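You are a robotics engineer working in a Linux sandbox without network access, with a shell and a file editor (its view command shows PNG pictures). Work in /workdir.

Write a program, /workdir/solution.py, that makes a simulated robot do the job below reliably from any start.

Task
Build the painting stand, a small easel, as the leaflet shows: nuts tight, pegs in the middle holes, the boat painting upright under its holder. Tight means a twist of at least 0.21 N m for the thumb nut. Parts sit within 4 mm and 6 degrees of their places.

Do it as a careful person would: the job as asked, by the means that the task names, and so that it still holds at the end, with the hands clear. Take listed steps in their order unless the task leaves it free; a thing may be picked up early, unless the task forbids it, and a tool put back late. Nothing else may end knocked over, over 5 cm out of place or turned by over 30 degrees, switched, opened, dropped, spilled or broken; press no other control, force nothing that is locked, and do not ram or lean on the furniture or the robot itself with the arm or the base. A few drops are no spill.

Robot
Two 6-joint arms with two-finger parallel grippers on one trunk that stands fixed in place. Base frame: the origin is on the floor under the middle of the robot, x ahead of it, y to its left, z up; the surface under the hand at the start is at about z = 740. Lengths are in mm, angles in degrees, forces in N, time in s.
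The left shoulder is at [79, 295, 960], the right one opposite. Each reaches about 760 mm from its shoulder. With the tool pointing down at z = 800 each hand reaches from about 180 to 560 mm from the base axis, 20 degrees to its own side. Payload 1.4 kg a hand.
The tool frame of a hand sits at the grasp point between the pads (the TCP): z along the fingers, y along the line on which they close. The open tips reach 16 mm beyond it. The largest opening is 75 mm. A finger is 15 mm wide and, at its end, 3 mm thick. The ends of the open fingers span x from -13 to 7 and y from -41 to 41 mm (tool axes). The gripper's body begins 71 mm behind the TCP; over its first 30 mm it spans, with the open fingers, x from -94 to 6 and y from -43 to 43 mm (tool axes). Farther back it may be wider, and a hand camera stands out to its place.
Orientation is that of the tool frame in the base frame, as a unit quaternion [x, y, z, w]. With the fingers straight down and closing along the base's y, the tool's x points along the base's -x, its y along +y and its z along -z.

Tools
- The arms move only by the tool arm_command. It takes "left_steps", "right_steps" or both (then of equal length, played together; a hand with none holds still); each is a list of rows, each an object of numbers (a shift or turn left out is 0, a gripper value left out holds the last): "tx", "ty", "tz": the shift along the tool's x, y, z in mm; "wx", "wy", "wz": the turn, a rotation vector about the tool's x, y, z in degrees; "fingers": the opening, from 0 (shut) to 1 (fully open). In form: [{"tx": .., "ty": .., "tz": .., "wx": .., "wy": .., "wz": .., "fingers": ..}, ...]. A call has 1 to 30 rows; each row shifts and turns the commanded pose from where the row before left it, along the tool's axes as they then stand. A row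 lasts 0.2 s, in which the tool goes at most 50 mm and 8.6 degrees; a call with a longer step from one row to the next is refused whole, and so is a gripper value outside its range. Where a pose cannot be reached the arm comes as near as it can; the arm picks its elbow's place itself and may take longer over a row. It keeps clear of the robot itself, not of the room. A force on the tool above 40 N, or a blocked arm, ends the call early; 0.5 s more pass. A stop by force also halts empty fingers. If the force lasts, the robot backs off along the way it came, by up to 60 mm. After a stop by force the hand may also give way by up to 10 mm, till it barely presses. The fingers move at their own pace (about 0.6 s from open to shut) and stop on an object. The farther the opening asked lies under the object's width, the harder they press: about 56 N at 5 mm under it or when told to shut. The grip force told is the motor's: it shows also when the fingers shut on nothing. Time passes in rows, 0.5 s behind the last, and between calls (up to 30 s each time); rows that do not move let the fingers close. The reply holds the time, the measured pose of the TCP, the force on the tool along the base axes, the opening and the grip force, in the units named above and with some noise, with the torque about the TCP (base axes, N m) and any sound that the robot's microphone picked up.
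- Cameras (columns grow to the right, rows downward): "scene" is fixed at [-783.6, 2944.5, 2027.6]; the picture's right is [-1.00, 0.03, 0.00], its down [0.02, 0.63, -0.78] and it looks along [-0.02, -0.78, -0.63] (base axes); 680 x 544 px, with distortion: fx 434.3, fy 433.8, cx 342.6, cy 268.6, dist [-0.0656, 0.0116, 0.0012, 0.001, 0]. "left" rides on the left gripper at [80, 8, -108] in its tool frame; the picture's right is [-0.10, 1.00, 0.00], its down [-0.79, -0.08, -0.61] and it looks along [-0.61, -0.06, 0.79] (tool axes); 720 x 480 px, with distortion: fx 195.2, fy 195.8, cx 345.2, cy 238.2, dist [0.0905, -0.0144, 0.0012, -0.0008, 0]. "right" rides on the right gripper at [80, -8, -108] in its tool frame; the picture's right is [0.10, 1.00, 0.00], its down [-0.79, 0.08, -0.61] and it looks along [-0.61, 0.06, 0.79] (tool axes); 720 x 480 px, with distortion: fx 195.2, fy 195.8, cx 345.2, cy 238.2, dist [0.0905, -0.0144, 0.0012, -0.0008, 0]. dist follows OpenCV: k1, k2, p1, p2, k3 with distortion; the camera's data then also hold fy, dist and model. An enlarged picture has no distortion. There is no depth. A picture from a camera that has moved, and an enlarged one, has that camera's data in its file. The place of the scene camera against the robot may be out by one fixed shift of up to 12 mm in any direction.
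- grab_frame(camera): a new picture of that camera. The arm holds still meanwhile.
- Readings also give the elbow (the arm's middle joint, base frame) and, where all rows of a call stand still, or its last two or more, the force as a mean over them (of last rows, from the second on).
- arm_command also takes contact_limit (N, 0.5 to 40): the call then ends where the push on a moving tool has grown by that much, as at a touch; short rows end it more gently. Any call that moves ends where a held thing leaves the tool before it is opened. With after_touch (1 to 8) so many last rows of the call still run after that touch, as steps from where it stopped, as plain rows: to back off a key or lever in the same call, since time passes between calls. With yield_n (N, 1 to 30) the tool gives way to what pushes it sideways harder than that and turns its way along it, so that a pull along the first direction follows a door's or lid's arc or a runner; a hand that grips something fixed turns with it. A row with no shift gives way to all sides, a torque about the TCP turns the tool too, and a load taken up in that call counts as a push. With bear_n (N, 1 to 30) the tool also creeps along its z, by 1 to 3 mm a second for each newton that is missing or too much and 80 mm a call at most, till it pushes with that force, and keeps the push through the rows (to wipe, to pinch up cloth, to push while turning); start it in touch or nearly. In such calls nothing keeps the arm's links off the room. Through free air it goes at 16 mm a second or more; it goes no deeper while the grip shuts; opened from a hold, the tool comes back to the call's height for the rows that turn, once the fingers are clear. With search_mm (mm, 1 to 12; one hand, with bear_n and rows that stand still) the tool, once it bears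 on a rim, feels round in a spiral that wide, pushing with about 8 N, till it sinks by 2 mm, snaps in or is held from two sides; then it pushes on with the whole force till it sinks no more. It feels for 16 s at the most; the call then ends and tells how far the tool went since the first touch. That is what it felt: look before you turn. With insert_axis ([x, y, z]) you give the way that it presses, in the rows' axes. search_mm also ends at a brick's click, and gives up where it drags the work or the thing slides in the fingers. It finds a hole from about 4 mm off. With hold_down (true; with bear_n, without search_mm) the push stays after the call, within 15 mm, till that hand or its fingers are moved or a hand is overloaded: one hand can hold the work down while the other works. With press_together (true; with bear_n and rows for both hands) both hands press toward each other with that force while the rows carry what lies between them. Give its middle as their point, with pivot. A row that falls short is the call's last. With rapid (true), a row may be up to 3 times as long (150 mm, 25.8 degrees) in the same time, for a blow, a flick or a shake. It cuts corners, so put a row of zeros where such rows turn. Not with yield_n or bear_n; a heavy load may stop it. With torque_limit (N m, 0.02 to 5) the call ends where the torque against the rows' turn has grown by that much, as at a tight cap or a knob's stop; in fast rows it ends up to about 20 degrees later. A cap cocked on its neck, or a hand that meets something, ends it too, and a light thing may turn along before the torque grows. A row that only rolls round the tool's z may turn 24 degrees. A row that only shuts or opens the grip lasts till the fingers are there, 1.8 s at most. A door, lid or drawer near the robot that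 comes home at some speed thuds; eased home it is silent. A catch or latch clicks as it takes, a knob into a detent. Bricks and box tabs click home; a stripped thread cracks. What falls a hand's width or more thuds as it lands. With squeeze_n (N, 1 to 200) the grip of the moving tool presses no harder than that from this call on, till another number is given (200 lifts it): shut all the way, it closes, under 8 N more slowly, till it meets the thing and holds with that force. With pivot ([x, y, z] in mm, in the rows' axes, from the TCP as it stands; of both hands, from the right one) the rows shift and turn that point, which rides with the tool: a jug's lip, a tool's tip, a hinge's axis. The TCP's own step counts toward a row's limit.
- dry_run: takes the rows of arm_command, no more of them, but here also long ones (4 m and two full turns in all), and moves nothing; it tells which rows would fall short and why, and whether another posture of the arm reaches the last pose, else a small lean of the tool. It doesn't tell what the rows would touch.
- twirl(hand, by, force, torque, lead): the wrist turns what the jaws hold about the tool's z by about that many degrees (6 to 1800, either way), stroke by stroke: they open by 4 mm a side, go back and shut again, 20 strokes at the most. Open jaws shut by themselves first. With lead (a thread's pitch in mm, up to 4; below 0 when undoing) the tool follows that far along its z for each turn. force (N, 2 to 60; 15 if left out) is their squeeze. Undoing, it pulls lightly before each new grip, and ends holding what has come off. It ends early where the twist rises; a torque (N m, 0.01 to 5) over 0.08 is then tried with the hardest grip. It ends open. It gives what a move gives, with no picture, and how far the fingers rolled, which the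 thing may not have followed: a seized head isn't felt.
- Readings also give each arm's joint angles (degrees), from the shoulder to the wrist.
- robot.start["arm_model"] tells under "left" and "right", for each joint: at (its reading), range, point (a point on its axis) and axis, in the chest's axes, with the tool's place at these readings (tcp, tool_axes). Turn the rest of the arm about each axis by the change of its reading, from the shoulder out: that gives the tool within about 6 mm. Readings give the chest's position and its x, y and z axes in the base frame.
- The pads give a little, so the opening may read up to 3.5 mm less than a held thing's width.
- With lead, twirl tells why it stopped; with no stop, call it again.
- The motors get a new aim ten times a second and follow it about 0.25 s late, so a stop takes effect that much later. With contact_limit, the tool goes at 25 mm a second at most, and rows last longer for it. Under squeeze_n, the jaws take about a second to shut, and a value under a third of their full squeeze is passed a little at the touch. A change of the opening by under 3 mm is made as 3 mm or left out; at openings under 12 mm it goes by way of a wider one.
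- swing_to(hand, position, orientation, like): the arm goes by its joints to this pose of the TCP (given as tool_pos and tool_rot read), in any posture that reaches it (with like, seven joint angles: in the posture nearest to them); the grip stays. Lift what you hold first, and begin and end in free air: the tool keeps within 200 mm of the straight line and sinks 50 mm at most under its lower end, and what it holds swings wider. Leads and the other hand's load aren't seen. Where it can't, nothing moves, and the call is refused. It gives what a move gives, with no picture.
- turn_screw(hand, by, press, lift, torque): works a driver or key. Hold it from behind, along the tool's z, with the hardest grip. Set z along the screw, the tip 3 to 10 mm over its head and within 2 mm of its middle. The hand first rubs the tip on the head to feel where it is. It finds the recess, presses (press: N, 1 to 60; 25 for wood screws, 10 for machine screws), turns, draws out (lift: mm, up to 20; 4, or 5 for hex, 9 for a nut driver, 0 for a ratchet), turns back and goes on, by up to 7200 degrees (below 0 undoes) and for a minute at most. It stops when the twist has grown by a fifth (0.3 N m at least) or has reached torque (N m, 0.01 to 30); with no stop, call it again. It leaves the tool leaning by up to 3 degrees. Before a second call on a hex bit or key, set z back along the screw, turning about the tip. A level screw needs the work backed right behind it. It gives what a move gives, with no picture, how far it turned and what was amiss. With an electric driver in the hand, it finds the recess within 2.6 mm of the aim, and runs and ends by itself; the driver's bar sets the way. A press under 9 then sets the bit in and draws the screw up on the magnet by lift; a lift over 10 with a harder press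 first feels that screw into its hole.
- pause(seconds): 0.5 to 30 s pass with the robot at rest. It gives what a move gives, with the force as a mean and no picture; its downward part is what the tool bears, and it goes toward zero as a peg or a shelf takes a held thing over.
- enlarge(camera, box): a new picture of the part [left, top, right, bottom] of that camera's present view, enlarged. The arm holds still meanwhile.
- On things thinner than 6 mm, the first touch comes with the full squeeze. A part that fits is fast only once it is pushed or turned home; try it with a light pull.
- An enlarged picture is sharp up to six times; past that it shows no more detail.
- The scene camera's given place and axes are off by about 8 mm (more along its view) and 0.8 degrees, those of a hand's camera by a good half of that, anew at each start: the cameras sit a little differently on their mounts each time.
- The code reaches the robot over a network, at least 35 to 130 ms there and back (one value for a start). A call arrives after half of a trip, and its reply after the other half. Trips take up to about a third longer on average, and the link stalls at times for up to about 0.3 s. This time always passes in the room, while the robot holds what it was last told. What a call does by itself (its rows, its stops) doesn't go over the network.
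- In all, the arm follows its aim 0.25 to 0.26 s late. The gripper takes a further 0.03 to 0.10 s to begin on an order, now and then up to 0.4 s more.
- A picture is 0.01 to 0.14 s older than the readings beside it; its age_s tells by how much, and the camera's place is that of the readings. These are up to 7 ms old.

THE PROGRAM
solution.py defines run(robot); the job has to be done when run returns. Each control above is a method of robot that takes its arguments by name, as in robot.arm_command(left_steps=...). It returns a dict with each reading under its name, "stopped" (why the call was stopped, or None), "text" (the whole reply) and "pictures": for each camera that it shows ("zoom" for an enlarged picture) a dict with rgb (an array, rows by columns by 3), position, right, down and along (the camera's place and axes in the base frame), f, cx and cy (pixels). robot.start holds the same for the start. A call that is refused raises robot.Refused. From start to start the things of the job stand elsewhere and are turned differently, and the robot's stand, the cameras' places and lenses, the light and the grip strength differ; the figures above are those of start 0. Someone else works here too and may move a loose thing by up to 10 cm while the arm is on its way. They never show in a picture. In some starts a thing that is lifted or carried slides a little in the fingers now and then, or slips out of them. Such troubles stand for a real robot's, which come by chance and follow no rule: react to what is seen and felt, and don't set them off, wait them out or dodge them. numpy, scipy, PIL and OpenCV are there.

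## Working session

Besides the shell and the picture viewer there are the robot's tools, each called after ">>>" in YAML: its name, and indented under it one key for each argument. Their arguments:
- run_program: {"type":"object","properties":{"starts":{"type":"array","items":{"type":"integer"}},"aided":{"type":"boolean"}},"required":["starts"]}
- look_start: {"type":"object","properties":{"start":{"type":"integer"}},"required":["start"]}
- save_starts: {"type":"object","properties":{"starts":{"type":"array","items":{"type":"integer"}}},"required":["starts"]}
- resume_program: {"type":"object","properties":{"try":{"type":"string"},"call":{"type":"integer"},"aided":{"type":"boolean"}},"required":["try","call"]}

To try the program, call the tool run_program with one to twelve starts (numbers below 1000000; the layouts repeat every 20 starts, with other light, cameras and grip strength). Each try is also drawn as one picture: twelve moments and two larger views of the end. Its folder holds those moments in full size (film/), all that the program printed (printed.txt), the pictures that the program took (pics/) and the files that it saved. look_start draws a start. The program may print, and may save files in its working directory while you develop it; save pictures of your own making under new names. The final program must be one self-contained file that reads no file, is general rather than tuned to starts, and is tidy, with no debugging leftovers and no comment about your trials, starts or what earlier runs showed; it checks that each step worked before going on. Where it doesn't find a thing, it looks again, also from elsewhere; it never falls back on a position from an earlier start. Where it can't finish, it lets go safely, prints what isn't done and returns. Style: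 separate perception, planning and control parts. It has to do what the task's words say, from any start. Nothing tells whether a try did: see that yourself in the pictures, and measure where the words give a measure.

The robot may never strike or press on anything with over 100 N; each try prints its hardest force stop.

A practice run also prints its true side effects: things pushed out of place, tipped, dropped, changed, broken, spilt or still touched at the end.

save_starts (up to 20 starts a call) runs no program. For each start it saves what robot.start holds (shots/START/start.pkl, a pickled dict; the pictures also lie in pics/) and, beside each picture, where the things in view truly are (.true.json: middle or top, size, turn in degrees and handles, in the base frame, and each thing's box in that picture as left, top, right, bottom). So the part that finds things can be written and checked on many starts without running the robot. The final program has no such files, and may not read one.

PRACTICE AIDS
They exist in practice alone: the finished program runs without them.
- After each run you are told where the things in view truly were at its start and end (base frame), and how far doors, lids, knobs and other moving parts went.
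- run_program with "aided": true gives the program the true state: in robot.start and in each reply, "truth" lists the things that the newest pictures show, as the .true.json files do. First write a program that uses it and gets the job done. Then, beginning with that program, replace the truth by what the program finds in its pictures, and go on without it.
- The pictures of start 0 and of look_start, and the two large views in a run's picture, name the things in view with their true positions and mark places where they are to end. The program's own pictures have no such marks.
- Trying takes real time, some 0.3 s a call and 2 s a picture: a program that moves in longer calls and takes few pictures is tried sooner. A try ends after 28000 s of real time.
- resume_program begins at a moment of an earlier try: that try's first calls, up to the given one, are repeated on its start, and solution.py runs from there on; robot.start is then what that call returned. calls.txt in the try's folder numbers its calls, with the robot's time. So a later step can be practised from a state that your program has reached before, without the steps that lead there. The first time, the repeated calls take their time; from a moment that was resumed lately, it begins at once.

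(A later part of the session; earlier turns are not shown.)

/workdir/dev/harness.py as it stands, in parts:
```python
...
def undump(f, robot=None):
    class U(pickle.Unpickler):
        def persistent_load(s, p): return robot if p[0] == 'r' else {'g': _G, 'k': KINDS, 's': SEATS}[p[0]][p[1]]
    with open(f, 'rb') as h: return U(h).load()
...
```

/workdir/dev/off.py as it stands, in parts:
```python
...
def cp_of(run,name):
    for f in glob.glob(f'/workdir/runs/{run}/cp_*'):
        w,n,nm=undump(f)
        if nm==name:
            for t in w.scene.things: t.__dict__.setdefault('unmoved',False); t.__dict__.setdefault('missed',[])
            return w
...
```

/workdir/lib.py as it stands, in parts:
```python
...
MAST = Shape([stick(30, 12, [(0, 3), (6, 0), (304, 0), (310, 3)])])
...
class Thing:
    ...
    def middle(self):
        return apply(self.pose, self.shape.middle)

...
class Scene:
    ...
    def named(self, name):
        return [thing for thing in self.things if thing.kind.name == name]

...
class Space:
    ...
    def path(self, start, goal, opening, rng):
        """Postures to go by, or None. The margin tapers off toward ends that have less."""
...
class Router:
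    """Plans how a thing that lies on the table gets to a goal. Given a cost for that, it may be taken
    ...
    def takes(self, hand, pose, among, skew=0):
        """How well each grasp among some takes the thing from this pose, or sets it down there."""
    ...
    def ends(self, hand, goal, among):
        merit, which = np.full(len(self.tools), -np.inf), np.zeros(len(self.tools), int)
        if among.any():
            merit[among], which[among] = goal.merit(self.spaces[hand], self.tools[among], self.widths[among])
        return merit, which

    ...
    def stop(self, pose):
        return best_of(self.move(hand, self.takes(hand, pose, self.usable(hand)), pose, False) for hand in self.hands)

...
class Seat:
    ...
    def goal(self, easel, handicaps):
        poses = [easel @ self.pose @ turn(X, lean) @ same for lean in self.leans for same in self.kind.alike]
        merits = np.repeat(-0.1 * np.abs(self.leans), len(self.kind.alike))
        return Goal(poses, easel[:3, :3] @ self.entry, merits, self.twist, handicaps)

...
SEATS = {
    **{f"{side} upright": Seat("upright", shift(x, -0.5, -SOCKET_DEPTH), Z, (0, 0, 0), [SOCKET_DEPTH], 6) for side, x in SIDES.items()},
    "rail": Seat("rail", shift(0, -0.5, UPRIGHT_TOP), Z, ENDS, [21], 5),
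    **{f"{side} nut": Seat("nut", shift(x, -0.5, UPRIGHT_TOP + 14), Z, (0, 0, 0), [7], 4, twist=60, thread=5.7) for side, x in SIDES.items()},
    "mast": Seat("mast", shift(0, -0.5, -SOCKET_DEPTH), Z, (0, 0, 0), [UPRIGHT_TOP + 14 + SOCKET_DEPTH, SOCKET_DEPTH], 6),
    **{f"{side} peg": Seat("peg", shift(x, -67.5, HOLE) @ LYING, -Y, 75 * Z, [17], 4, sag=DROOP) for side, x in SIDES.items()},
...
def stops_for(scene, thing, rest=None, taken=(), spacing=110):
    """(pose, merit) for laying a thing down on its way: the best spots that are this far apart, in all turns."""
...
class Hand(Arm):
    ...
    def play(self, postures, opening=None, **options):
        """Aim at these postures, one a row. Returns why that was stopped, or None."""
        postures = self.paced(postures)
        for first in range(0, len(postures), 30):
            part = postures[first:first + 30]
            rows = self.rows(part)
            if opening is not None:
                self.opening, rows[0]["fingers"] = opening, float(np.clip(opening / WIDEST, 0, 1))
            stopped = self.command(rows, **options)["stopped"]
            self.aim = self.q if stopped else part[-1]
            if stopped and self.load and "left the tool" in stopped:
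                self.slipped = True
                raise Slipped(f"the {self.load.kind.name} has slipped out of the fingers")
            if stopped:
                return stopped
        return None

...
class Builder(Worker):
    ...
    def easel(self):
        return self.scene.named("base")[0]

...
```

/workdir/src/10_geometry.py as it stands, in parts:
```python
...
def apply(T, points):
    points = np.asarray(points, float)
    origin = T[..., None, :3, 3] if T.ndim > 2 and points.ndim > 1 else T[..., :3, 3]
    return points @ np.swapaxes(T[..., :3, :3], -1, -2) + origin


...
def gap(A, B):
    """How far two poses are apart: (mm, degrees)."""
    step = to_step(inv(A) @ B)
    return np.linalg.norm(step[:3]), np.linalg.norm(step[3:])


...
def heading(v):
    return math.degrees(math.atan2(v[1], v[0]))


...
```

```bash
cd /workdir/dev && cat > r3.py <<'E'
from off import *
w=cp_of('049_start130','right nut'); sc=w.scene; e=w.easel
print([(t.kind.name,*t.middle[:2].round().astype(int).tolist(),round(heading(t.pose[:3,0]))) for t in sc.things])
m=sc.named('mast')[0]
seat=SEATS['mast']; g=seat.goal(e.pose,{})
R=Router(sc,w.hands,m)
last={h:R.ends(h,g,R.every)[0]+R.merits for h in w.hands}
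st=stops_for(sc,m,spacing=45); print(len(st))
for pose,worth in st:
    on=[(R.takes(h,pose,np.isfinite(last[h]))+last[h]).max() for h in w.hands]; s=R.stop(pose).merit
    if np.isfinite(max(on)) or np.isfinite(s): print(apply(pose,MAST.middle).round()[:2],round(heading(pose[:3,2])),np.round(on,0),round(s,0),end=' ; ')
E
OMP_NUM_THREADS=1 python3 r3.py
```

```text
[('base', 372, -71, -74), ('leaflet', 743, 167, -76), ('painting', 626, -267, -100), ('painting rest', 628, -268, -100), ('mast', 246, 303, 0), ('ledge', 507, 245, 91), ('peg rest', 394, -292, -88), ('peg', 398, -261, -88), ('peg', 400, -322, -88), ('holder', 363, -511, -113)]
56
[394. 300.] 90 [-inf -inf] 5.0 ; [358. 340.] -120 [-inf -inf] 5.0 ; [322. 300.] 90 [-inf -inf] 5.0 ; [322. 260.] -120 [-inf -inf] 5.0 ; [430. 460.] 180 [-inf -inf] 5.0 ; [322. 260.] 120 [-inf -inf] 5.0 ; [286. 260.] 90 [-inf -inf] 5.0 ; [358. 340.] 90 [-inf -inf] 5.0 ; [322. 340.] 120 [-inf -inf] 5.0 ; [358. 260.] 90 [-inf -inf] 5.0 ; [502. 460.] 180 [-inf -inf] 5.0 ; [250. 300.] 90 [-inf -inf] 5.0 ; [358. 380.] -150 [-inf -inf] 5.0 ; [358. 220.] -120 [-inf -inf] 5.0 ; [430. 260.] 90 [-inf -inf] 5.0 ; [358. 300.] 120 [-inf -inf] 5.0 ; [ 394. -420.] 150 [-inf   7.] -inf ; [394. 420.] -150 [-inf -inf] 5.0 ; [286. 340.] 90 [-inf -inf] 5.0 ; [430. 340.] 90 [-inf -inf] 5.0 ; [ 394. -420.] 180 [-inf   7.] -inf ; [394. 300.] -120 [-inf -inf] 5.0 ; [ 502. -380.] 90 [-inf   7.] -inf ; [ 250. -420.] 90 [-inf   7.] -inf ; [394. 420.] 180 [-inf -inf] 5.0 ; [394. 380.] -120 [-inf -inf] 5.0 ; [358. 380.] 120 [-inf -inf] 5.0 ; [ 502. -460.] 90 [-inf   7.] -inf ; [466. 420.] -150 [-inf -inf] 5.0 ; [250. 220.] 90 [-inf -inf] 5.0 ; [322. 180.] -120 [-inf -inf] 5.0 ; [ 358. -380.] 150 [-inf   7.] -inf ; [466. 420.] 180 [-inf -inf] 5.0 ; [286. 220.] -120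 [-inf -inf] 5.0 ; [286. 220.] 120 [-inf -inf] 5.0 ; [322. 380.] -120 [-inf -inf] 5.0 ; [ 430. -380.] 180 [-inf   7.] -inf ; [358. 460.] 180 [-inf -inf] 5.0 ; [ 358. -380.] 180 [-inf   7.] -inf ; [ 358. -420.] -150 [-inf   7.] -inf ; [ 286. -300.] 120 [-inf   7.] -inf ; [286. 300.] 120 [-inf -inf] 5.0 ; [286. 300.] -120 [-inf -inf] 5.0 ; [ 502. -300.] -120 [-inf   7.] -inf ; [ 538. -340.] 120 [-inf   5.] -inf ; [538. 420.] 180 [-inf -inf] 5.0 ; [ 538. -340.] 90 [-inf   7.] -inf ; [286. 380.] 120 [-inf -inf] 5.0 ; [ 250. -340.] 90 [-inf   7.] -inf ; [ 286. -460.] 90 [-inf   7.] -inf ; 
```

```bash
cd /workdir/dev && cat > r4.py <<'E'
from off import *
import os
for d in sorted(glob.glob('/workdir/runs/04[0-9]_*')):
    P=[]
    for f in glob.glob(d+'/cp_*'):
        try: w,n,nm=undump(f)
        except Exception as ex: continue
        P.append((n,nm,w.easel.pose))
    P.sort(key=lambda p:p[0]); o=''
    for (n0,a,A),(n1,b,B) in zip(P,P[1:]):
        mm,dg=gap(A,B)
        if (mm>14 or dg>4) and b!='base': o+=f' {b}:{mm:.0f}mm/{dg:.0f}'
    if P: print(os.path.basename(d),len(P),o,end=' | ')
E
OMP_NUM_THREADS=1 python3 r4.py; echo; cd ../runs; grep -a 'is not where it was' 04*/log.txt | cut -c1-90 | sort | uniq -c;  awk '/CP right nut/{f=1} /CP mast/{f=0} f' 049_start130/log.txt | grep -a 'take\|pushed'
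```

```text
040_start17 10  | 040_start24 9  | 040_start3 10  | 040_start7 10  right nut:19mm/2 | 041_start3 13  | 041_start7 5  | 042_start10 13  rail:15mm/6 | 042_start13 5  | 042_start25 6  | 042_start7 13  | 043_start13 11  | 043_start22 2  | 043_start25 2  | 043_start29 14  | 044_start42 14  | 044_start45 14  | 044_start46 7  | 044_start49 14  right peg:12mm/5 | 044_start53 14  | 044_start57 14  | 045_start60 5  | 045_start62 14  | 045_start66 9  | 045_start68 14  | 046_start68 16  | 046_start71 6  | 046_start72 8  | 046_start75 16  | 046_start76 9  left nut:75mm/46 | 046_start78 16  left nut:21mm/7 | 047_start81 16  | 047_start84 6  | 047_start85 11  | 047_start91 16  | 047_start92 14  | 047_start94 4  | 047_start96 6  | 047_start99 6  | 048_start100 16  | 048_start102 16  | 048_start104 16  | 048_start105 1  | 048_start112 14  | 048_start114 14  | 048_start116 16  | 048_start119 16  | 049_start105 16  | 049_start112 16  | 049_start114 16  | 049_start123 16  | 049_start126 16  | 049_start128 16  | 049_start130 16  rail:23mm/10 | 049_start92 16  | 
      1 040_start17/log.txt:Trouble: the base is not where it was
      1 040_start24/log.txt:Trouble: the peg is not where it was
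      1 040_start3/log.txt:Trouble: the upright is not where it was
      3 042_start25/log.txt:Trouble: the nut is not where it was
      1 042_start7/log.txt:Trouble: the base is not where it was
      7 043_start13/log.txt:Trouble: the ledge is not where it was
      2 043_start13/log.txt:Trouble: the nut is not where it was
      1 043_start13/log.txt:Trouble: the upright is not where it was
      7 043_start22/log.txt:Trouble: the nut is not where it was
      6 043_start25/log.txt:Trouble: the nut is not where it was
      1 043_start29/log.txt:Trouble: the ledge is not where it was
      1 044_start42/log.txt:Trouble: the upright is not where it was
      2 045_start66/log.txt:Trouble: the base is not where it was
      7 045_start66/log.txt:Trouble: the peg is not where it was
      3 045_start68/log.txt:Trouble: the holder is not where it was
      1 046_start68/log.txt:Trouble: the painting is not where it was
      1 046_start68/log.txt:Trouble: the upright is not where it was
      1 046_start75/log.txt:Trouble: the upright is not where it was
      1 046_start76/log.txt:Trouble: the rail is not where it was
      1 047_start92/log.txt:Trouble: the painting is not where it was
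      1 047_start94/log.txt:Trouble: the base is not where it was
      1 048_start102/log.txt:Trouble: the ledge is not where it was
      1 048_start112/log.txt:Trouble: the nut is not where it was
      1 048_start112/log.txt:Trouble: the painting is not where it was
      1 048_start114/log.txt:Trouble: the painting is not where it was
      1 048_start116/log.txt:Trouble: the mast is not where it was
      1 049_start114/log.txt:Trouble: the holder is not where it was
[861] take mast left m=3.4 last=False at [376. 351. 759.] z=[  0.   0. -10.] w=30.0 skew=0
[881] take mast right m=4.6 last=True at [339. 167. 758.] z=[  0.  -0. -10.] w=30.0 skew=0
  pushed 49.2 
  pushed 1.3 
```

```bash
cd /workdir/runs && for d in 04[0-9]_*; do [ -f $d/log.txt ] || continue; grep -a -A2 'Trouble: the .* has slipped' $d/log.txt | grep -av '^  s[0-9]\|^--\|colours' | tr '\n' ' ' | sed 's/Trouble: the //g; s/has slipped out of the fingers/SLIP/g' | cut -c1-210 | awk -v d=$d -v e="$(tail -30 $d/log.txt | grep -a '^BUILT\|^NOT')" 'NF{print d, "["e"]", $0}'; done
```

```text
040_start17 [NOT DONE ledge] upright SLIP [119] search upright[322. 161. 779.] 
041_start3 [BUILT] rail SLIP [179] search rail[504. 304. 855.] 
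041_start7 [NOT DONE left nut] nut SLIP [425] search nut[480. 250. 813.] 
044_start49 [BUILT] ledge SLIP [838] search ledge[554. 266. 792.] 
044_start53 [BUILT] upright SLIP [82] search upright[433. 165. 789.] 
045_start62 [BUILT] upright SLIP [129] search upright[456. 341. 787.] mast SLIP [590] search mast[345. 363. 837.] 
046_start68 [BUILT] nut SLIP [536] search nut[ 248. -342.  790.] ledge SLIP 
046_start72 [NOT DONE mast] mast SLIP [1035] search mast[253. 321. 786.] mast SLIP [1068] search mast[345. 244. 888.] 
046_start78 [BUILT] base SLIP [40] search base[451. -47. 813.] 
047_start85 [NOT DONE ledge] ledge SLIP [949] search ledge[498. 413. 790.] ledge SLIP [969] search ledge[323. 144. 895.] 
047_start91 [BUILT] nut SLIP [210] search nut[ 238. -193.  777.] ledge SLIP [1035] search ledge[392. 261. 795.] 
049_start92 [BUILT] nut SLIP [389] search nut[ 303. -190.  880.] nut SLIP [784] search nut[ 513. -458.  886.] 
```

```bash
cd /workdir && cat src/50_scene.py src/46_find.py
```

```text
# =============================================================================
# Perception: the things on the table and in the hands
# =============================================================================

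def row_of(xs, y):
    return np.c_[xs, np.full(len(xs), y)]


PAINTING_SIGNS = [("dark", 30, row_of((-40, -15, 15, 40), -15), True), ("dark", 5, row_of((-40, 0, 40), -34), True),
                  ("dark", 5, row_of((-40, 0, 40), -47), False), ("paper", 160, row_of((-50, -20, 10), -8), True),
                  *(("sea", 42, row_of((46 * s, 52 * s, 58 * s), -8), True) for s in (-1, 1)),
                  *(("sea", 42, row_of((72 * s, 76 * s), -8), False) for s in (-1, 1))]
LEAFLET_SIGNS = [*(("paper", z, row_of(np.arange(160, 205, 11) * s, z * 0.36 - 96), True) for s in (-1, 1) for z in (12, 60)),
                 *(("paper", 0, row_of(np.arange(20, 205, 36) * s, -106), False) for s in (-1, 1)),
                 *(("paper", 12, row_of((220 * s, 226 * s), -94), False) for s in (-1, 1))]
KIT = ["painting", "mast", "upright", "upright", "rail", "ledge", "peg rack", "holder", "nut", "nut"]


@functools.lru_cache(maxsize=None)
def signs(kind, rest):
    special = {"painting": PAINTING_SIGNS, "leaflet": LEAFLET_SIGNS}
    return special.get(kind.name) or signature(kind.shape, kind.rests[rest])


def on_table(pose, mm, degrees):
    """The covariance of a part that is known to rest on the table, though not quite where."""
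    return doubt((mm, mm, 0.3), (0.15, 0.15, degrees), inv(pose) @ shift(*pose[:2, 3], TABLE))


def in_fingers(thing, mm, degrees):
    """The covariance of a held part that may have slid and turned between the pads."""
    return doubt((mm, 0.2, mm), (0.4, degrees, 0.4), inv(thing.place.pose) @ shift(*PAD))


def propped(thing):
    """The same part as it may lie with one end on top of something."""
    pose, tilt = shift(z=8) @ thing.pose, min(1400 / thing.shape.size.max(), 12)
    return Thing(thing.kind, pose, doubt((5, 5, 8), (tilt, tilt, 4), inv(pose) @ shift(*thing.middle + 8 * Z)))


def wider_doubt(thing):
    """The covariance of a part that does not show where it is due. Only a small one can lie askew on the table."""
    if thing.place.carrier:
        return in_fingers(thing, 7, 5)
    if thing.aloft:
        return doubt(7, 3, shift(*thing.shape.middle))
    return on_table(thing.pose, 8, 3) + doubt(1.5, min((210 / thing.shape.size.max()) ** 2, 8), shift(*thing.shape.middle))


class Thing:
    def __init__(self, kind, pose, covariance):
        self.kind, self.shape, self.sightings = kind, kind.shape, 0
        self.unmoved = False                      # whether it was lost, and then found in the same place
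        self.missed = []                          # (width, way of the fingers) of the grips on it that failed
        self.place = Place(pose, covariance)

    @property
    def pose(self):
        return self.place.carrier.tool() @ self.place.pose if self.place.carrier else self.place.pose

    @property
    def middle(self):
        return apply(self.pose, self.shape.middle)

    @property
    def corners(self):
        return apply(self.pose, self.shape.corners)

    @property
    def height(self):
        """How high it stands on the table, if it is one of the tall things."""
        return self.shape.size[2] if self.kind.name in ("base", "painting", "leaflet") else 0

    @property
    def berth(self):
        """How much wider the fingers open round it; the painting topples at a touch."""
        return 26 if self.kind.name == "painting" else 0

    @property
    def raised(self):
        """Whether it is on a stand of its own, like the painting in the slot of its rest."""
        return self.kind.raised > 0 and self.corners[:, 2].min() > TABLE + 3

    @property
    def aloft(self):
        """Whether it is well off the table, as on the easel."""
        return self.corners[:, 2].min() > TABLE + 16

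    def footing(self):
        """Which of its ways of resting it is in, and at what pose on the table."""
        spots = [(k, self.pose @ same @ inv(rest)) for k, rest in enumerate(self.kind.rests) for same in self.kind.alike]
        rest, spot = max(spots, key=lambda each: each[1][2, 2] - abs(each[1][2, 3] - TABLE) / 100)
        return rest, shift(*spot[:2, 3], TABLE) @ turn(Z, heading(spot[:3, 0]))


class Scene:
    def __init__(self, arms):
        self.estimator = Estimator(arms)
        self.things, self.lost, self.table_rim = [], [], None

    def named(self, name):
        return [thing for thing in self.things if thing.kind.name == name]

    def bodies(self, but=()):
        return [(thing.shape, thing.pose) for thing in self.things if thing not in but]

    def obstacles(self, but=()):
        """The bodies, and the room in which a lost thing that is tall may now stand."""
        return self.bodies(but) + [(Shape([box((-170, 170), (-170, 170), (0, thing.height + 6))]), shift(*thing.middle[:2], TABLE))
                                   for thing in self.lost if thing.height]

    def add(self, thing):
        self.things.append(thing)
        self.estimator.track(thing.place)

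    def remove(self, thing):
        self.things.remove(thing)
        self.estimator.forget(thing.place)

    def lose(self, thing):
        """A thing is not where it was believed to be; it has to be looked for."""
        self.put(thing, thing.pose, doubt(0, 0))
        self.remove(thing)
        self.lost.append(thing)

    def put(self, thing, pose, covariance, carrier=None):
        self.estimator.forget(thing.place)
        thing.place = Place(pose, covariance, carrier)
        self.estimator.track(thing.place)

    def loosen(self, thing, covariance):
        """It may have shifted by so much since it was last seen."""
        self.estimator.loosen(thing.place, covariance)

    def see_fingers(self, shot):
        """Learn from a picture of its own fingers how a camera sits."""
        fit = fit_part(shot, gripper(shot.widths[shot.arm])[0], shot.tools[shot.arm], doubt(4, 0.8))
        if fit.found > 0.4:
            self.estimator.update(shot, {Place(np.eye(4), doubt(0, 0), shot.arm): fit})

    def fit(self, shot, thing, wider=0):
        shot.refresh()
        covariance = self.estimator.expected(shot, thing.place) + doubt(0.5, 0.3, shift(*thing.shape.middle)) + wider
        others = [(other.shape, other.place.pose_in(shot)) for other in self.things if other is not thing]
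        return fit_part(shot, thing.shape, thing.place.pose_in(shot), covariance, shot.robot + others)

    def sight(self, shot, *things, least=0.4):
        """Correct the places of things by a picture; one that does not show where due is sought
        a little farther off. Returns whether the picture shows them all."""
        fits = {}
        for thing in things:
            fit = self.fit(shot, thing)
            enough = least - 0.1 * min(fit.count / 400, 1)
            if fit.count >= 40 and fit.found < enough:
                wider = wider_doubt(thing)
                refit = self.fit(shot, thing, wider)
                if refit.count >= 40 and refit.found > max(enough + 0.05, fit.found + 0.15):
                    self.loosen(thing, wider)
                    fit = refit
            if fit.count >= 12 and fit.found >= enough:
                fits[thing.place] = fit
                thing.sightings += 1
        if fits:
            self.estimator.update(shot, fits)
        return len(fits) == len(things)

    def hunt(self, thing, shots, rng, starts=30):
        """Seek a part that has come to rest askew somewhere near its place, in several shots at once.
        Returns whether they show it."""
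        middle, best, most = shift(*thing.shape.middle), None, 0.35
        for shot in shots:
            shot.refresh()
        for _ in range(starts):
            pose, covariance = thing.pose @ about(middle, from_step(rng.normal(0, (8, 9, 9, 10, 3, 3)))), doubt(6, (6, 3, 3), middle)
            founds = []
            for shot in rng.choice(shots, len(shots), replace=False).tolist() * 2:
                fit = fit_part(shot, thing.shape, pose, covariance, shot.robot + self.bodies(but=(thing,)))
                founds.append(fit.found)
                if fit.found > 0.3:
                    pose, covariance = fit.pose, np.linalg.inv(np.linalg.inv(covariance) + 0.02 * fit.information) + doubt(1.5, 1, middle)
                elif max(founds) < 0.3:
                    break
            if len(founds) == 2 * len(shots) and np.mean(founds[len(shots):]) > most:
                best, most = pose, np.mean(founds[len(shots):])
        if best is not None:
            self.put(thing, best, doubt(2.5, 2, middle))
        return best is not None and sum(self.sight(shot, thing) for shot in shots) > 1

    def best_shots(self, shots, thing):
        """Those of the shots that show most of a thing, the largest picture of it first."""
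        worth = {}
        for shot in shots:
            points = apply(thing.pose, thing.shape.skin)
            pixels = shot.project(points)
            shown = cv2.remap(shot.materials["open"], pixels[None].astype(np.float32), None, cv2.INTER_LINEAR).mean()
            if shown > 0.5:
                worth[shot] = shown ** 2 * shot.f[0] / np.linalg.norm(points.mean(0) - shot.pose[:3, 3])
        return sorted(worth, key=worth.get, reverse=True)

    def crowds(self, thing):
        """Whether a thing would lie inside one that is known."""
        inner = apply(thing.pose, (thing.shape.skin + thing.shape.middle) / 2)
        return any((other.shape.distance(apply(inv(other.pose), inner), 5) < 1).mean() > 0.15
                   for other in self.things if other.kind.name != thing.kind.name + " rest")

    def borne_out(self, shot, thing):
        """How well a shot shows a supposed thing; less so if others would hide most of it."""
        fit = self.fit(shot, thing)
        return fit.found * min(2 * fit.count / (len(Outline(shot, thing.shape, thing.pose, shot.robot).pixels) + 1), 1)

    def find(self, chart, kind, mm=3.0, fallen=False):
        """The likeliest thing of this kind in the chart that is not yet known, or None.
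        One that has fallen may lie any way up, and partly on something else."""
        guesses = [(score, pose @ kind.rests[rest]) for rest in range(len(kind.rests) if fallen else 1)
                   for score, pose in chart.candidates(signs(kind, rest), kind.period(kind.rests[rest]))]
        guesses.sort(key=lambda guess: -guess[0])
        things = [(score, Thing(kind, pose, on_table(pose, mm, 4))) for score, pose in guesses if score > 0.2]
        lengthy = kind.shape.size.max() > 150     # then its edges tell more than its colours
        things = list(itertools.islice(((score, thing) for score, thing in things
                                        if not self.crowds(thing) and self.best_shots(chart.views, thing)),
                                       (4 + 6 * fallen) * (1 + lengthy)))
        best, most = None, 0.45
        for score, flat in things:
            if score > (0.4 if lengthy else 0.55) * things[0][0]:
                shots = self.best_shots(chart.views, flat)[:2]
                for thing, handicap in [(flat, 0), (propped(flat), 0.13)][:1 + (fallen and not flat.height)]:
                    found = np.mean([self.borne_out(shot, thing) for shot in shots]) - handicap
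                    if found > 0.35 and (2 * found + score) / 3 > most:
                        best, most = thing, (2 * found + score) / 3
        return best

    def adopt(self, thing, shots):
        """Take in a thing that was found. Parts and the rests on which they come count as things of their own."""
        self.add(thing)
        shots = self.best_shots(shots, thing)
        for shot in shots:
            self.sight(shot, thing, least=0.5)
        if thing.kind.name == "peg rack":
            self.remove(thing)
            for name, pose in [("peg rest", thing.pose), *(("peg", thing.pose @ pose) for pose in RACKED)]:
                self.add(Thing(KINDS[name], pose, on_table(pose, 1.5, 2)))
        if thing.raised:
            kind, spot = KINDS[thing.kind.name + " rest"], thing.footing()[1]
            for stale in self.named(kind.name):
                self.remove(stale)
            stands = [Thing(kind, spot @ pose, on_table(spot @ pose, 1.5, 2)) for pose in thing.kind.stands]
            self.add(max(stands, key=lambda stand: sum(self.fit(shot, stand).found for shot in shots[:2])))

    def find_base(self, shots):
        """Find the base in the shot that shows it best, and learn the arms' errors from all shots of it."""
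        kind = KINDS["base"]
        charts = [Chart([shot], (160, -400), (760, 400)) for shot in shots]
        for chart in sorted(charts, key=lambda chart: -chart.candidates(signs(kind, 0), count=1)[0][0]):
            base, first = self.find(chart, kind, mm=8), chart.views[0]
            if base:
                self.add(base)
                self.loosen(base, on_table(base.pose, 25, 4))
                for shot in sorted(self.best_shots(shots, base), key=lambda shot: (shot is not first, shot.arm is not first.arm)):
                    self.sight(shot, base, least=0.5)
                return base
        return None

    def find_rest(self, shots):
        """Find the leaflet, the other parts and the rim of the table."""
        leaflet = self.find(Chart(shots, (90, -560), (930, 560)), KINDS["leaflet"])
        if leaflet:
            self.adopt(leaflet, shots)
        for name in KIT:
            thing = self.find(Chart(shots), KINDS[name])
            if thing:
                self.adopt(thing, shots)
            else:
                self.lost.append(Thing(KINDS[name], self.named("base")[0].pose, doubt(0, 0)))
        chart = Chart(shots)
        self.table_rim = ConvexHull(chart.grid[ndimage.binary_opening(chart.layer("table", 0) > 0.7, iterations=4)]).equations

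    def find_lost(self, thing, shots):
        """Find a lost thing, whichever way up it lies. Returns whether the shots show it."""
        found = self.find(Chart(shots), thing.kind, fallen=True)
        if found:
            last, thing.place = thing.middle, found.place
            self.lost.remove(thing)
            self.adopt(thing, shots)
            thing.unmoved = np.linalg.norm(thing.middle - last) < 7
        return found is not None

    def inland(self, points):
        """How far inside the table's rim the outermost of these points lies."""
        return -(points[..., :2] @ self.table_rim[:, :2].T + self.table_rim[:, 2]).max((-1, -2))

    def lies_there(self, shot, thing):
        """Whether the colours in a shot leave no doubt that a thing lies where it is believed to."""
        if thing.kind.name == "painting" or (thing.kind.name == "nut" and self.fit(shot, thing).found > 0.6):
            return True                           # the painting's edge has no colours, and a nut may shine like the table
        (rest, spot), reach = thing.footing(), thing.shape.size.max() / 2 + 30
        if thing.middle[2] > apply(spot @ thing.kind.rests[rest], thing.shape.middle)[2] + 6:
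            return True                           # the colours round a propped part are not the table's
        shot.refresh()
        chart = Chart([shot], spot[:2, 3] - reach, spot[:2, 3] + reach, unseen=1.0)
        return chart.score(signs(thing.kind, rest), spot) > 0.3


# =============================================================================
# Perception: finding parts anywhere on the table
# =============================================================================

def materials(view, bodies):
    """How likely each pixel is to show each material, judged against the table's colour;
    "open" is where these (shape, pose) bodies do not hide the view."""
    tones = cv2.GaussianBlur(view.tones, (0, 0), 1.0)
    coarse = tones[2::4, 2::4]
    pixels = np.dstack(np.meshgrid(np.arange(coarse.shape[1]), np.arange(coarse.shape[0]))) * 4 + 2
    hidden = np.isfinite(trace(bodies, view.pose[:3, 3], view.rays(pixels))[0]).reshape(coarse.shape[:2])
    yellow = coarse[..., 1] + coarse[..., 2] / 2
    table = np.median(coarse[yellow > np.percentile(yellow, 92) - 0.4], axis=0)
    odds = {}
    for name in ("wood", "dark", "brass", "table", "paper", "sea"):
        miss = (tones - table - np.subtract(TONES[name], TONES["table"]).astype(np.float32)) / SPREAD_OF_TONES
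        odds[name] = (1 + (miss * miss).sum(2) / 4) ** -4
    total = sum(odds.values())
    shown = ~ndimage.binary_dilation(hidden, iterations=2)
    odds["timber"] = odds["wood"] + odds["dark"]
    return {"open": cv2.resize(shown.astype(np.float32), tuple(view.size)), **{name: odds[name] / total for name in odds}}


def spaced(points, count):
    """So many of the points, spread along their longest side."""
    order = np.argsort(points[:, np.ptp(points, axis=0).argmax()], kind="stable")
    return points[order[np.linspace(0, len(points) - 1, count).astype(int)]]


def signature(shape, rest):
    """Groups of probes (material, height, points, inside) that tell a resting part from above."""
    corners = apply(rest, shape.corners)[:, :2]
    middle, half = (corners.max(0) + corners.min(0)) / 2, np.ptp(corners, axis=0) / 2
    grid = middle + np.dstack(np.meshgrid(*(np.arange(-(h // 2) - 6, h // 2 + 7) * 2 for h in half), indexing="ij"))
    eye = np.r_[middle, 1e5]
    share, solid, _ = shape.cast(apply(inv(rest), eye), (np.c_[grid.reshape(-1, 2), np.zeros(grid.size // 2)] - eye) @ rest[:3, :3])
    hit = np.isfinite(share).reshape(grid.shape[:2])
    height = np.where(hit, 1e5 * (1 - share.reshape(hit.shape)), 0)
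    tone = np.array([body.tone for body in shape.solids], object)[solid].reshape(hit.shape)
    pale = "timber" if (tone[hit] == "dark").any() else "brass" if (tone[hit] == "brass").any() else "wood"
    apart, nearest = ndimage.distance_transform_edt(~hit, 2, return_indices=True)
    level = np.round(height[tuple(nearest)] / 5) * 5
    inner = hit & (tone != "steel") & (ndimage.maximum_filter(height, 3) - ndimage.minimum_filter(height, 3) < 6)
    zone = np.trunc((grid - middle) / (half - np.minimum(12, half / 2.5))).clip(-1, 1)
    zone = np.where(half > 20, zone, zone * ~hit[..., None])
    groups = {}
    for cell in zip(*np.nonzero(inner | (np.abs(apart - 7) < 1.5))):
        material = "dark" if hit[cell] and tone[cell] == "dark" else pale
        if hit[cell] or np.abs(zone[cell]).sum() < 2 or half.min() > 20:
            groups.setdefault((material, level[cell], bool(hit[cell]), *zone[cell]), []).append(grid[cell])
    return [(material, z, spaced(np.array(points), 2 + min(len(points) // 30, 4)), inside)
            for (material, z, inside, *_), points in groups.items() if len(points) > 3]


def agreement(probes, shares):
    """One score from how well each group of probes is borne out; the worst groups count most."""
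    lacks = [[1 / (0.1 + share) for probe, share in zip(probes, shares) if probe[3] == inside] for inside in (True, False)]
    return math.prod(len(lack) / sum(lack) - 0.1 for lack in lacks)


class Chart:
    """What some views show of each material at any height, laid out over the table."""

    PITCH = 3.0

    def __init__(self, views, low=(90, -660), high=(930, 720), unseen=0.3):
        self.views, self.low, self.unseen = views, np.array(low, float), unseen
        for view in views:
            view.refresh()
        self.grid = np.dstack(np.meshgrid(*(np.arange(a, b, self.PITCH) for a, b in zip(low, high)), indexing="ij"))
        self.levels, self.layers = {}, {}

    def level(self, view, z):
        """The pixels in which a view shows the cells at this height, and how well."""
        if (view, z) not in self.levels:
            points = np.dstack([self.grid, np.full(self.grid.shape[:2], TABLE + z)])
            pixels = view.project(points).astype(np.float32)
            rays = view.pose[:3, 3] - points
            weight = 400 ** 2 * np.maximum(rays[..., 2], 60) / np.linalg.norm(rays, axis=2) ** 3
            self.levels[view, z] = pixels, cv2.remap(view.materials["open"], pixels, None, cv2.INTER_LINEAR) * weight
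        return self.levels[view, z]

    def layer(self, material, z, inside=True):
        """How likely each cell is to hold this material at that height or, not inside, to be clear of it."""
        if (material, z, inside) not in self.layers:
            total, weights = self.unseen * 0.03, 0.03
            for view in self.views:
                pixels, weight = self.level(view, z)
                seen = cv2.remap(view.materials[material], pixels, None, cv2.INTER_LINEAR)
                if not inside:
                    below, known = self.level(view, 0)
                    seen = 1 - np.minimum(seen, cv2.remap(view.materials[material], below, None, cv2.INTER_LINEAR) + (known == 0))
                total, weights = total + seen * weight, weights + weight
            self.layers[material, z, inside] = (total / weights).astype(np.float32)
        return self.layers[material, z, inside]

    def score(self, probes, spot):
        """How well a signature is borne out at one pose on the table."""
        return agreement(probes, [
            ndimage.map_coordinates(self.layer(material, z, inside), ((points @ spot[:2, :2].T + spot[:2, 3] - self.low) / self.PITCH).T,
                                    order=1, mode="nearest").mean() for material, z, points, inside in probes])

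    def candidates(self, probes, period=360, count=25):
        """The best places for a signature, best first: (score, pose on the table)."""
        radius = max(np.linalg.norm(points, axis=1).max() for _, _, points, _ in probes)
        pad, (rows, cols) = int(radius / self.PITCH) + 2, self.grid.shape[:2]
        layers = [np.pad(self.layer(material, z, inside), pad, constant_values=0.3) for material, z, _, inside in probes]
        yaws = np.linspace(0, period, math.ceil(period / np.clip(600 / radius, 4, 15)), endpoint=False)
        scores = np.zeros((len(yaws), rows, cols), np.float32)
        for score, yaw in zip(scores, yaws):
            groups = [np.round(points @ turn(Z, yaw)[:2, :2].T / self.PITCH).astype(int) + pad for _, _, points, _ in probes]
            score[:] = agreement(probes, [sum(layer[i:i + rows, j:j + cols] for i, j in cells) / len(cells)
                                          for layer, cells in zip(layers, groups)])
        found = []
        for _ in range(count):
            k, i, j = np.unravel_index(scores.argmax(), scores.shape)
            found.append((float(scores[k, i, j]), shift(*self.grid[i, j], TABLE) @ turn(Z, yaws[k])))
            n = int(np.clip(radius / 3, 15, 33) / self.PITCH)
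            scores[np.abs(wrap(yaws - yaws[k], period)) < 45, max(i - n, 0):i + n + 1, max(j - n, 0):j + n + 1] = 0
        return found
```

```bash
cd /workdir && sed -n 50,192p src/10_geometry.py && sed -n 30,92p src/30_arm.py && grep -n "class Arm" -A62 src/44_estimate.py
```

```text
    return np.eye(4) + np.sin(angle) * K + (1 - np.cos(angle)) * (K @ K)


def frame(x, z, origin=(0, 0, 0)):
    """The pose with this z axis and an x axis as near to x as can be."""
    T = shift(*origin)
    T[:3, 2] = unit(z)
    T[:3, 1] = unit(np.cross(z, x))
    T[:3, 0] = np.cross(T[:3, 1], T[:3, 2])
    return T


def inv(T):
    return np.linalg.inv(T)


def apply(T, points):
    points = np.asarray(points, float)
    origin = T[..., None, :3, 3] if T.ndim > 2 and points.ndim > 1 else T[..., :3, 3]
    return points @ np.swapaxes(T[..., :3, :3], -1, -2) + origin


def about(T, motion):
    """A motion that is given in the axes of the frame T, told in those of its parent."""
    return T @ motion @ inv(T)


def from_step(step):
    """The pose of six numbers: a shift and a rotation vector."""
    T = shift(*step[:3])
    T[:3, :3] = cv2.Rodrigues(np.radians(np.asarray(step[3:], float)))[0]
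    return T


def to_step(T):
    return np.r_[T[:3, 3], Rotation.from_matrix(T[:3, :3]).as_rotvec(degrees=True)]


def gap(A, B):
    """How far two poses are apart: (mm, degrees)."""
    step = to_step(inv(A) @ B)
    return np.linalg.norm(step[:3]), np.linalg.norm(step[3:])


def blend(A, B, share):
    return A @ from_step(to_step(inv(A) @ B) * share)


def heading(v):
    return math.degrees(math.atan2(v[1], v[0]))


def wrap(angle, period=360):
    return (angle + period / 2) % period - period / 2


class Solid:
    """A convex body of one colour, given by its corners."""

    def __init__(self, corners, tone="wood"):
        self.corners = np.asarray(corners, float)
        self.tone = tone
        planes = []
        for plane in ConvexHull(self.corners).equations:
            if not any(np.abs(plane - other).max() < 1e-4 for other in planes):
                planes.append(plane)
        self.planes = np.array(planes)
        on = np.abs(self.corners @ self.planes[:, :3].T + self.planes[:, 3]) < 1e-3
        self.edges = []
        for i, j in itertools.combinations(range(len(planes)), 2):
            ends = self.corners[on[:, i] & on[:, j]]
            if len(ends) == 2:
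                self.edges.append([ends[0], ends[1], planes[i][:3], planes[j][:3]])


def box(xs, ys, zs, tone="wood", at=np.eye(4)):
    return Solid(apply(at, list(itertools.product(xs, ys, zs))), tone)


def ring(radius, sides=16):
    angles = np.arange(sides) * 2 * np.pi / sides
    return np.c_[np.cos(angles), np.sin(angles), np.zeros(sides)] * radius


def rod(radius, zs, tone="wood", sides=16):
    return Solid(np.vstack([ring(radius, sides) + z * Z for z in zs]), tone)


def oblong(width, depth):
    return np.array([[-1, -1, 0], [1, -1, 0], [1, 1, 0], [-1, 1, 0]]) * [width / 2, depth / 2, 0]


class Shape:
    """A part: solids, and openings given as (outline, pose of the face with z outward)."""

    def __init__(self, solids, openings=()):
        self.solids, self.openings = solids, list(openings)
        edges = [edge for solid in solids for edge in solid.edges]
        self.first_opening = len(edges)
        for outline, face in openings:
            loop = apply(face, outline)
            edges += [[a, b, face[:3, 2], face[:3, 2]] for a, b in zip(loop, np.roll(loop, -1, 0))]
        self.edges = np.array(edges)
        self.planes = np.vstack([solid.planes for solid in solids])
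        self.first_planes = np.cumsum([0] + [len(solid.planes) for solid in solids[:-1]])
        self.corners = np.vstack([solid.corners for solid in solids])
        self.size = np.ptp(self.corners, axis=0)
        self.middle = self.corners.min(0) + self.size / 2
        along = np.vstack([np.linspace(a, b, int(np.linalg.norm(b - a) / 12) + 2) for a, b, _, _ in edges])
        self.skin = along[np.unique(np.round(along / 6), axis=0, return_index=True)[1]]
        inner = self.middle + np.array(list(itertools.product(*(np.arange(-(h // 50), h // 50 + 1) * 25 for h in self.size))))
        self.points = np.vstack([along[np.unique(np.round(along / 11), axis=0, return_index=True)[1]],
                                 inner[self.distance(inner) < 0]])

    def distance(self, points, reach=100.0):
        """About how far these points lie outside (negative: inside); rough beyond reach."""
        distance = np.linalg.norm(np.maximum(np.abs(points - self.middle) - self.size / 2, 0), axis=-1)
        near = distance < reach
        beyond = points[near] @ self.planes[:, :3].T + self.planes[:, 3]
        beyond = np.maximum.reduceat(beyond, self.first_planes, axis=1).min(1)
        distance[near] = np.where(distance[near] > 0, np.maximum(beyond, distance[near]), beyond)
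        return distance

    def cast(self, eye, rays):
        """Where rays from the eye first meet the shape: (share of the ray, solid, normal)."""
        slope = rays @ self.planes[:, :3].T
        slope[np.abs(slope) < 1e-9] = 1e-9
        cross = -(self.planes[:, :3] @ eye + self.planes[:, 3]) / slope
        entries = np.where(slope < 0, cross, -np.inf)
        enter = np.maximum.reduceat(entries, self.first_planes, axis=1)
        leave = np.minimum.reduceat(np.where(slope > 0, cross, np.inf), self.first_planes, axis=1)
        enter[(enter > leave) | (enter < 0)] = np.inf
        share = enter.min(1)
        face = (entries == share[:, None]).argmax(1)
        return share, enter.argmin(1), self.planes[face, :3]

    def joined(self, other, pose):
        """This shape with another one fitted to it; openings that are filled drop out."""
        solids = self.solids + [Solid(apply(pose, solid.corners), solid.tone) for solid in other.solids]
        openings = self.openings + [(outline, pose @ face) for outline, face in other.openings]
        whole = Shape(solids)
        return Shape(solids, [(outline, face) for outline, face in openings
                              if whole.distance(apply(face, [(0, 0, 2)]))[0] > 0])
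    (-7, 15, -57, 15), (-32, 15, -57, 15), (-57, 15, -57, 15), (-83, 15, -58, 14)])


def tool_pose(position, yaw=0.0, pitch=0.0, roll=0.0):
    """A hand that points down, raised by pitch toward the heading yaw, and rolled."""
    return shift(*position) @ turn(Z, yaw) @ turn(Y, -np.asarray(pitch)) @ DOWN @ turn(Z, roll)


def links(side, q):
    """The frames of shoulder, elbow, wrist, palm and TCP at these six joint angles."""
    q = np.moveaxis(q, -1, 0)
    shoulder = shift(60, 300 * side, 960) @ turn(Z, -side * q[0]) @ shift(20) @ turn(Y, q[1])
    elbow = shoulder @ shift(z=UPPER_ARM) @ turn(Y, q[2] - 90)
    wrist = elbow @ shift(FOREARM[0], 0, FOREARM[1]) @ turn(Y, q[3] - 90)
    palm = wrist @ shift(z=-WRIST) @ turn(X, side * (q[4] - 90))
    return shoulder, elbow, wrist, palm, palm @ turn(Z, side * q[5]) @ (shift(-HAND[0], 0, -HAND[1]) @ DOWN)


def joints(side, tool):
    """The joint angles, elbow up, that give this pose of the TCP; beyond reach the elbow is straight."""
    palm = apply(tool, (-HAND[0], 0, -HAND[1])) - (60, 300 * side, 960)
    yaw = np.arctan2(palm[..., 1], palm[..., 0])
    turned = turn(Z, -np.degrees(yaw)) @ tool
    pitch = np.arctan2(turned[..., 0, 2], -turned[..., 2, 2])
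    sway = np.arcsin(np.clip(turned[..., 1, 2], -1, 1))
    far = np.hypot(palm[..., 0], palm[..., 1]) - 20 - WRIST * np.sin(pitch)
    high = palm[..., 2] + WRIST * np.cos(pitch)
    a, b = UPPER_ARM, math.hypot(*FOREARM)
    c = np.clip(np.hypot(far, high), 30, a + b - 1e-6)
    lift = np.arctan2(far, high) - np.arccos((a * a + c * c - b * b) / (2 * a * c))
    bend = np.pi - np.arccos((a * a + b * b - c * c) / (2 * a * b)) + math.atan2(FOREARM[1], FOREARM[0])
    roll = np.arctan2(turned[..., 1, 0], turned[..., 1, 1])
    return np.degrees(np.stack([-side * yaw, lift, bend, np.pi - pitch - lift - bend,
                                np.pi / 2 + side * sway, -side * roll], -1))


def leeway(q):
    """Degrees between a posture and the nearest joint limit or the stretched elbow."""
    return np.minimum(q - LIMITS[0], LIMITS[1] - q).min(-1)


def reachable(q):
    """The nearest posture that keeps within the joints' limits."""
    return np.clip(q, LIMITS[0] + 1, LIMITS[1] - 1)


def balls(frames, opening, load=np.zeros((0, 3))):
    """Centres and radii of balls that cover an arm and the points of its load (tool frame)."""
    tool, sets = frames[-1], list(zip(frames, LINK_BALLS))
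    sets += [(tool @ shift(y=s * np.asarray(opening) / 2), FINGER_BALLS * (1, s, 1, 1)) for s in (-1, 1)]
    sets.append((tool, np.c_[load, np.zeros(len(load))]))
    return np.concatenate([apply(T, own[:, :3]) for T, own in sets], -2), np.concatenate([own[:, 3] for _, own in sets])


@functools.lru_cache(maxsize=None)
def gripper(opening):
    """The shapes of the two fingers and of the gripper's body, in the tool frame."""
    sections = [(16, -5, 0, 2.1), (-9.5, -24.5, 0, 6), (-48, -75, 2.6, 21.2)]
    rims = [[(x, opening / 2 + y, z) for x in (back, 7) for y in (inner, outer)] for z, back, inner, outer in sections]
    fingers = [Solid(np.array(a + b) * (1, s, 1), "robot") for a, b in zip(rims, rims[1:]) for s in (-1, 1)]
    slides = [box((-95, 9), (s * opening / 2, s * (opening / 2 + 29)), (-66, -45), "robot") for s in (-1, 1)]
    return Shape(fingers), Shape([*slides, box((-94, 9), (-45, 45), (-88, -66), "robot"),
                                  box((-74, -14), (-30, 30), (-200, -88), "robot")])
10:class Arm:
11-    """The true pose of a hand at given readings. Its errors are learnt from pictures:
12-    joint zeros, the stand's shift and tilt, the joints' give under weight, the camera's seat."""
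13-
14-    USUAL = np.r_[np.zeros(11), 0.05, 0.03, 0.35, 0.8, 0.0, np.zeros(6)]
15-    SPREAD = np.r_[1.0, 1.0, 1.5, 3.0, 3.0, 3.0, 12, 12, 12, 0.8, 0.8, 0.04, 0.06, 0.3, 0.5, 0.7, 3, 3, 5, 0.5, 0.5, 0.5]
16-    WEIGHTS = np.array([0.0137, 0.0098, 0.0044, 0.0039, 0.0078])
17-    CENTRES = [(0, 0, 130), (120, 0, 55), (0, 0, -50), (0, 0, -10), (-25, 0, -95)]
18-
19-    def __init__(self, side, seat):
20-        self.side, self.seat = side, seat
21-        self.root = shift(60, 300 * side, 960)
22-        self.errors = self.USUAL.copy()
23-        self.q, self.width = np.zeros(6), WIDEST
24-
25-    def axes(self, frames):
26-        """A point on the axis of each joint but the first, and its direction."""
27-        shoulder, elbow, wrist, palm = frames[:4]
28-        ways = [T[..., :3, 1] for T in (shoulder, elbow, wrist)] + [self.side * palm[..., :3, k] for k in (0, 2)]
29-        return np.stack([T[..., :3, 3] for T in (shoulder, elbow, wrist, palm, palm)], -2), np.stack(ways, -2)
30-
31-    def torques(self, q):
32-        """Gravity's torque in N m on all joints but the first."""
33-        frames = links(self.side, q)
34-        points, ways = self.axes(frames)
35-        beyond = np.triu(np.ones((5, 5))) * self.WEIGHTS
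36-        centres = np.stack([apply(T, centre) for T, centre in zip(frames, self.CENTRES)], -2)
37-        levers = beyond @ centres - beyond.sum(1)[:, None] * points
38-        return levers[..., 0] * ways[..., 1] - levers[..., 1] * ways[..., 0]
39-
40-    def stand(self):
41-        return about(self.root, from_step(np.r_[self.errors[6:11], 0]))
42-
43-    def skew(self, torques):
44-        """By how much the joints truly stand off their readings."""
45-        return self.errors[:6] + np.insert(self.errors[11:16] * torques, 0, 0, axis=-1)
46-
47-    def frames(self, q):
48-        stand = self.stand()
49-        return [stand @ T for T in links(self.side, q + self.skew(self.torques(q)))]
50-
51-    def tool(self, q=None):
52-        return self.frames(self.q if q is None else q)[-1]
53-
54-    def mount(self):
55-        """The camera's pose in the tool frame."""
56-        return self.seat @ from_step(self.errors[16:])
57-
58-    def solve(self, tool):
59-        """The joint readings at which the hand truly has this pose."""
60-        true = joints(self.side, inv(self.stand()) @ tool)
61-        q = true - self.skew(self.torques(true - self.errors[:6]))
62-        return np.where(true[..., 2:3] < 16, true, q)
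63-
64-    def slopes(self, q):
65-        """The tool's steps (base frame) for a unit of each error."""
66-        stand, torques = self.stand(), self.torques(q)
67-        points, ways = self.axes(links(self.side, q + self.skew(torques)))
68-        points, ways = np.vstack([self.root[:3, 3], points]), np.vstack([-self.side * Z, ways])
69-        screws = carry(stand) @ np.c_[np.radians(np.cross(points, ways)), ways].T
70-        return np.hstack([screws, carry(stand @ self.root)[:, :5], screws[:, 1:] * torques, np.zeros((6, 6))])
71-
72-    def camera_slopes(self, q):
```

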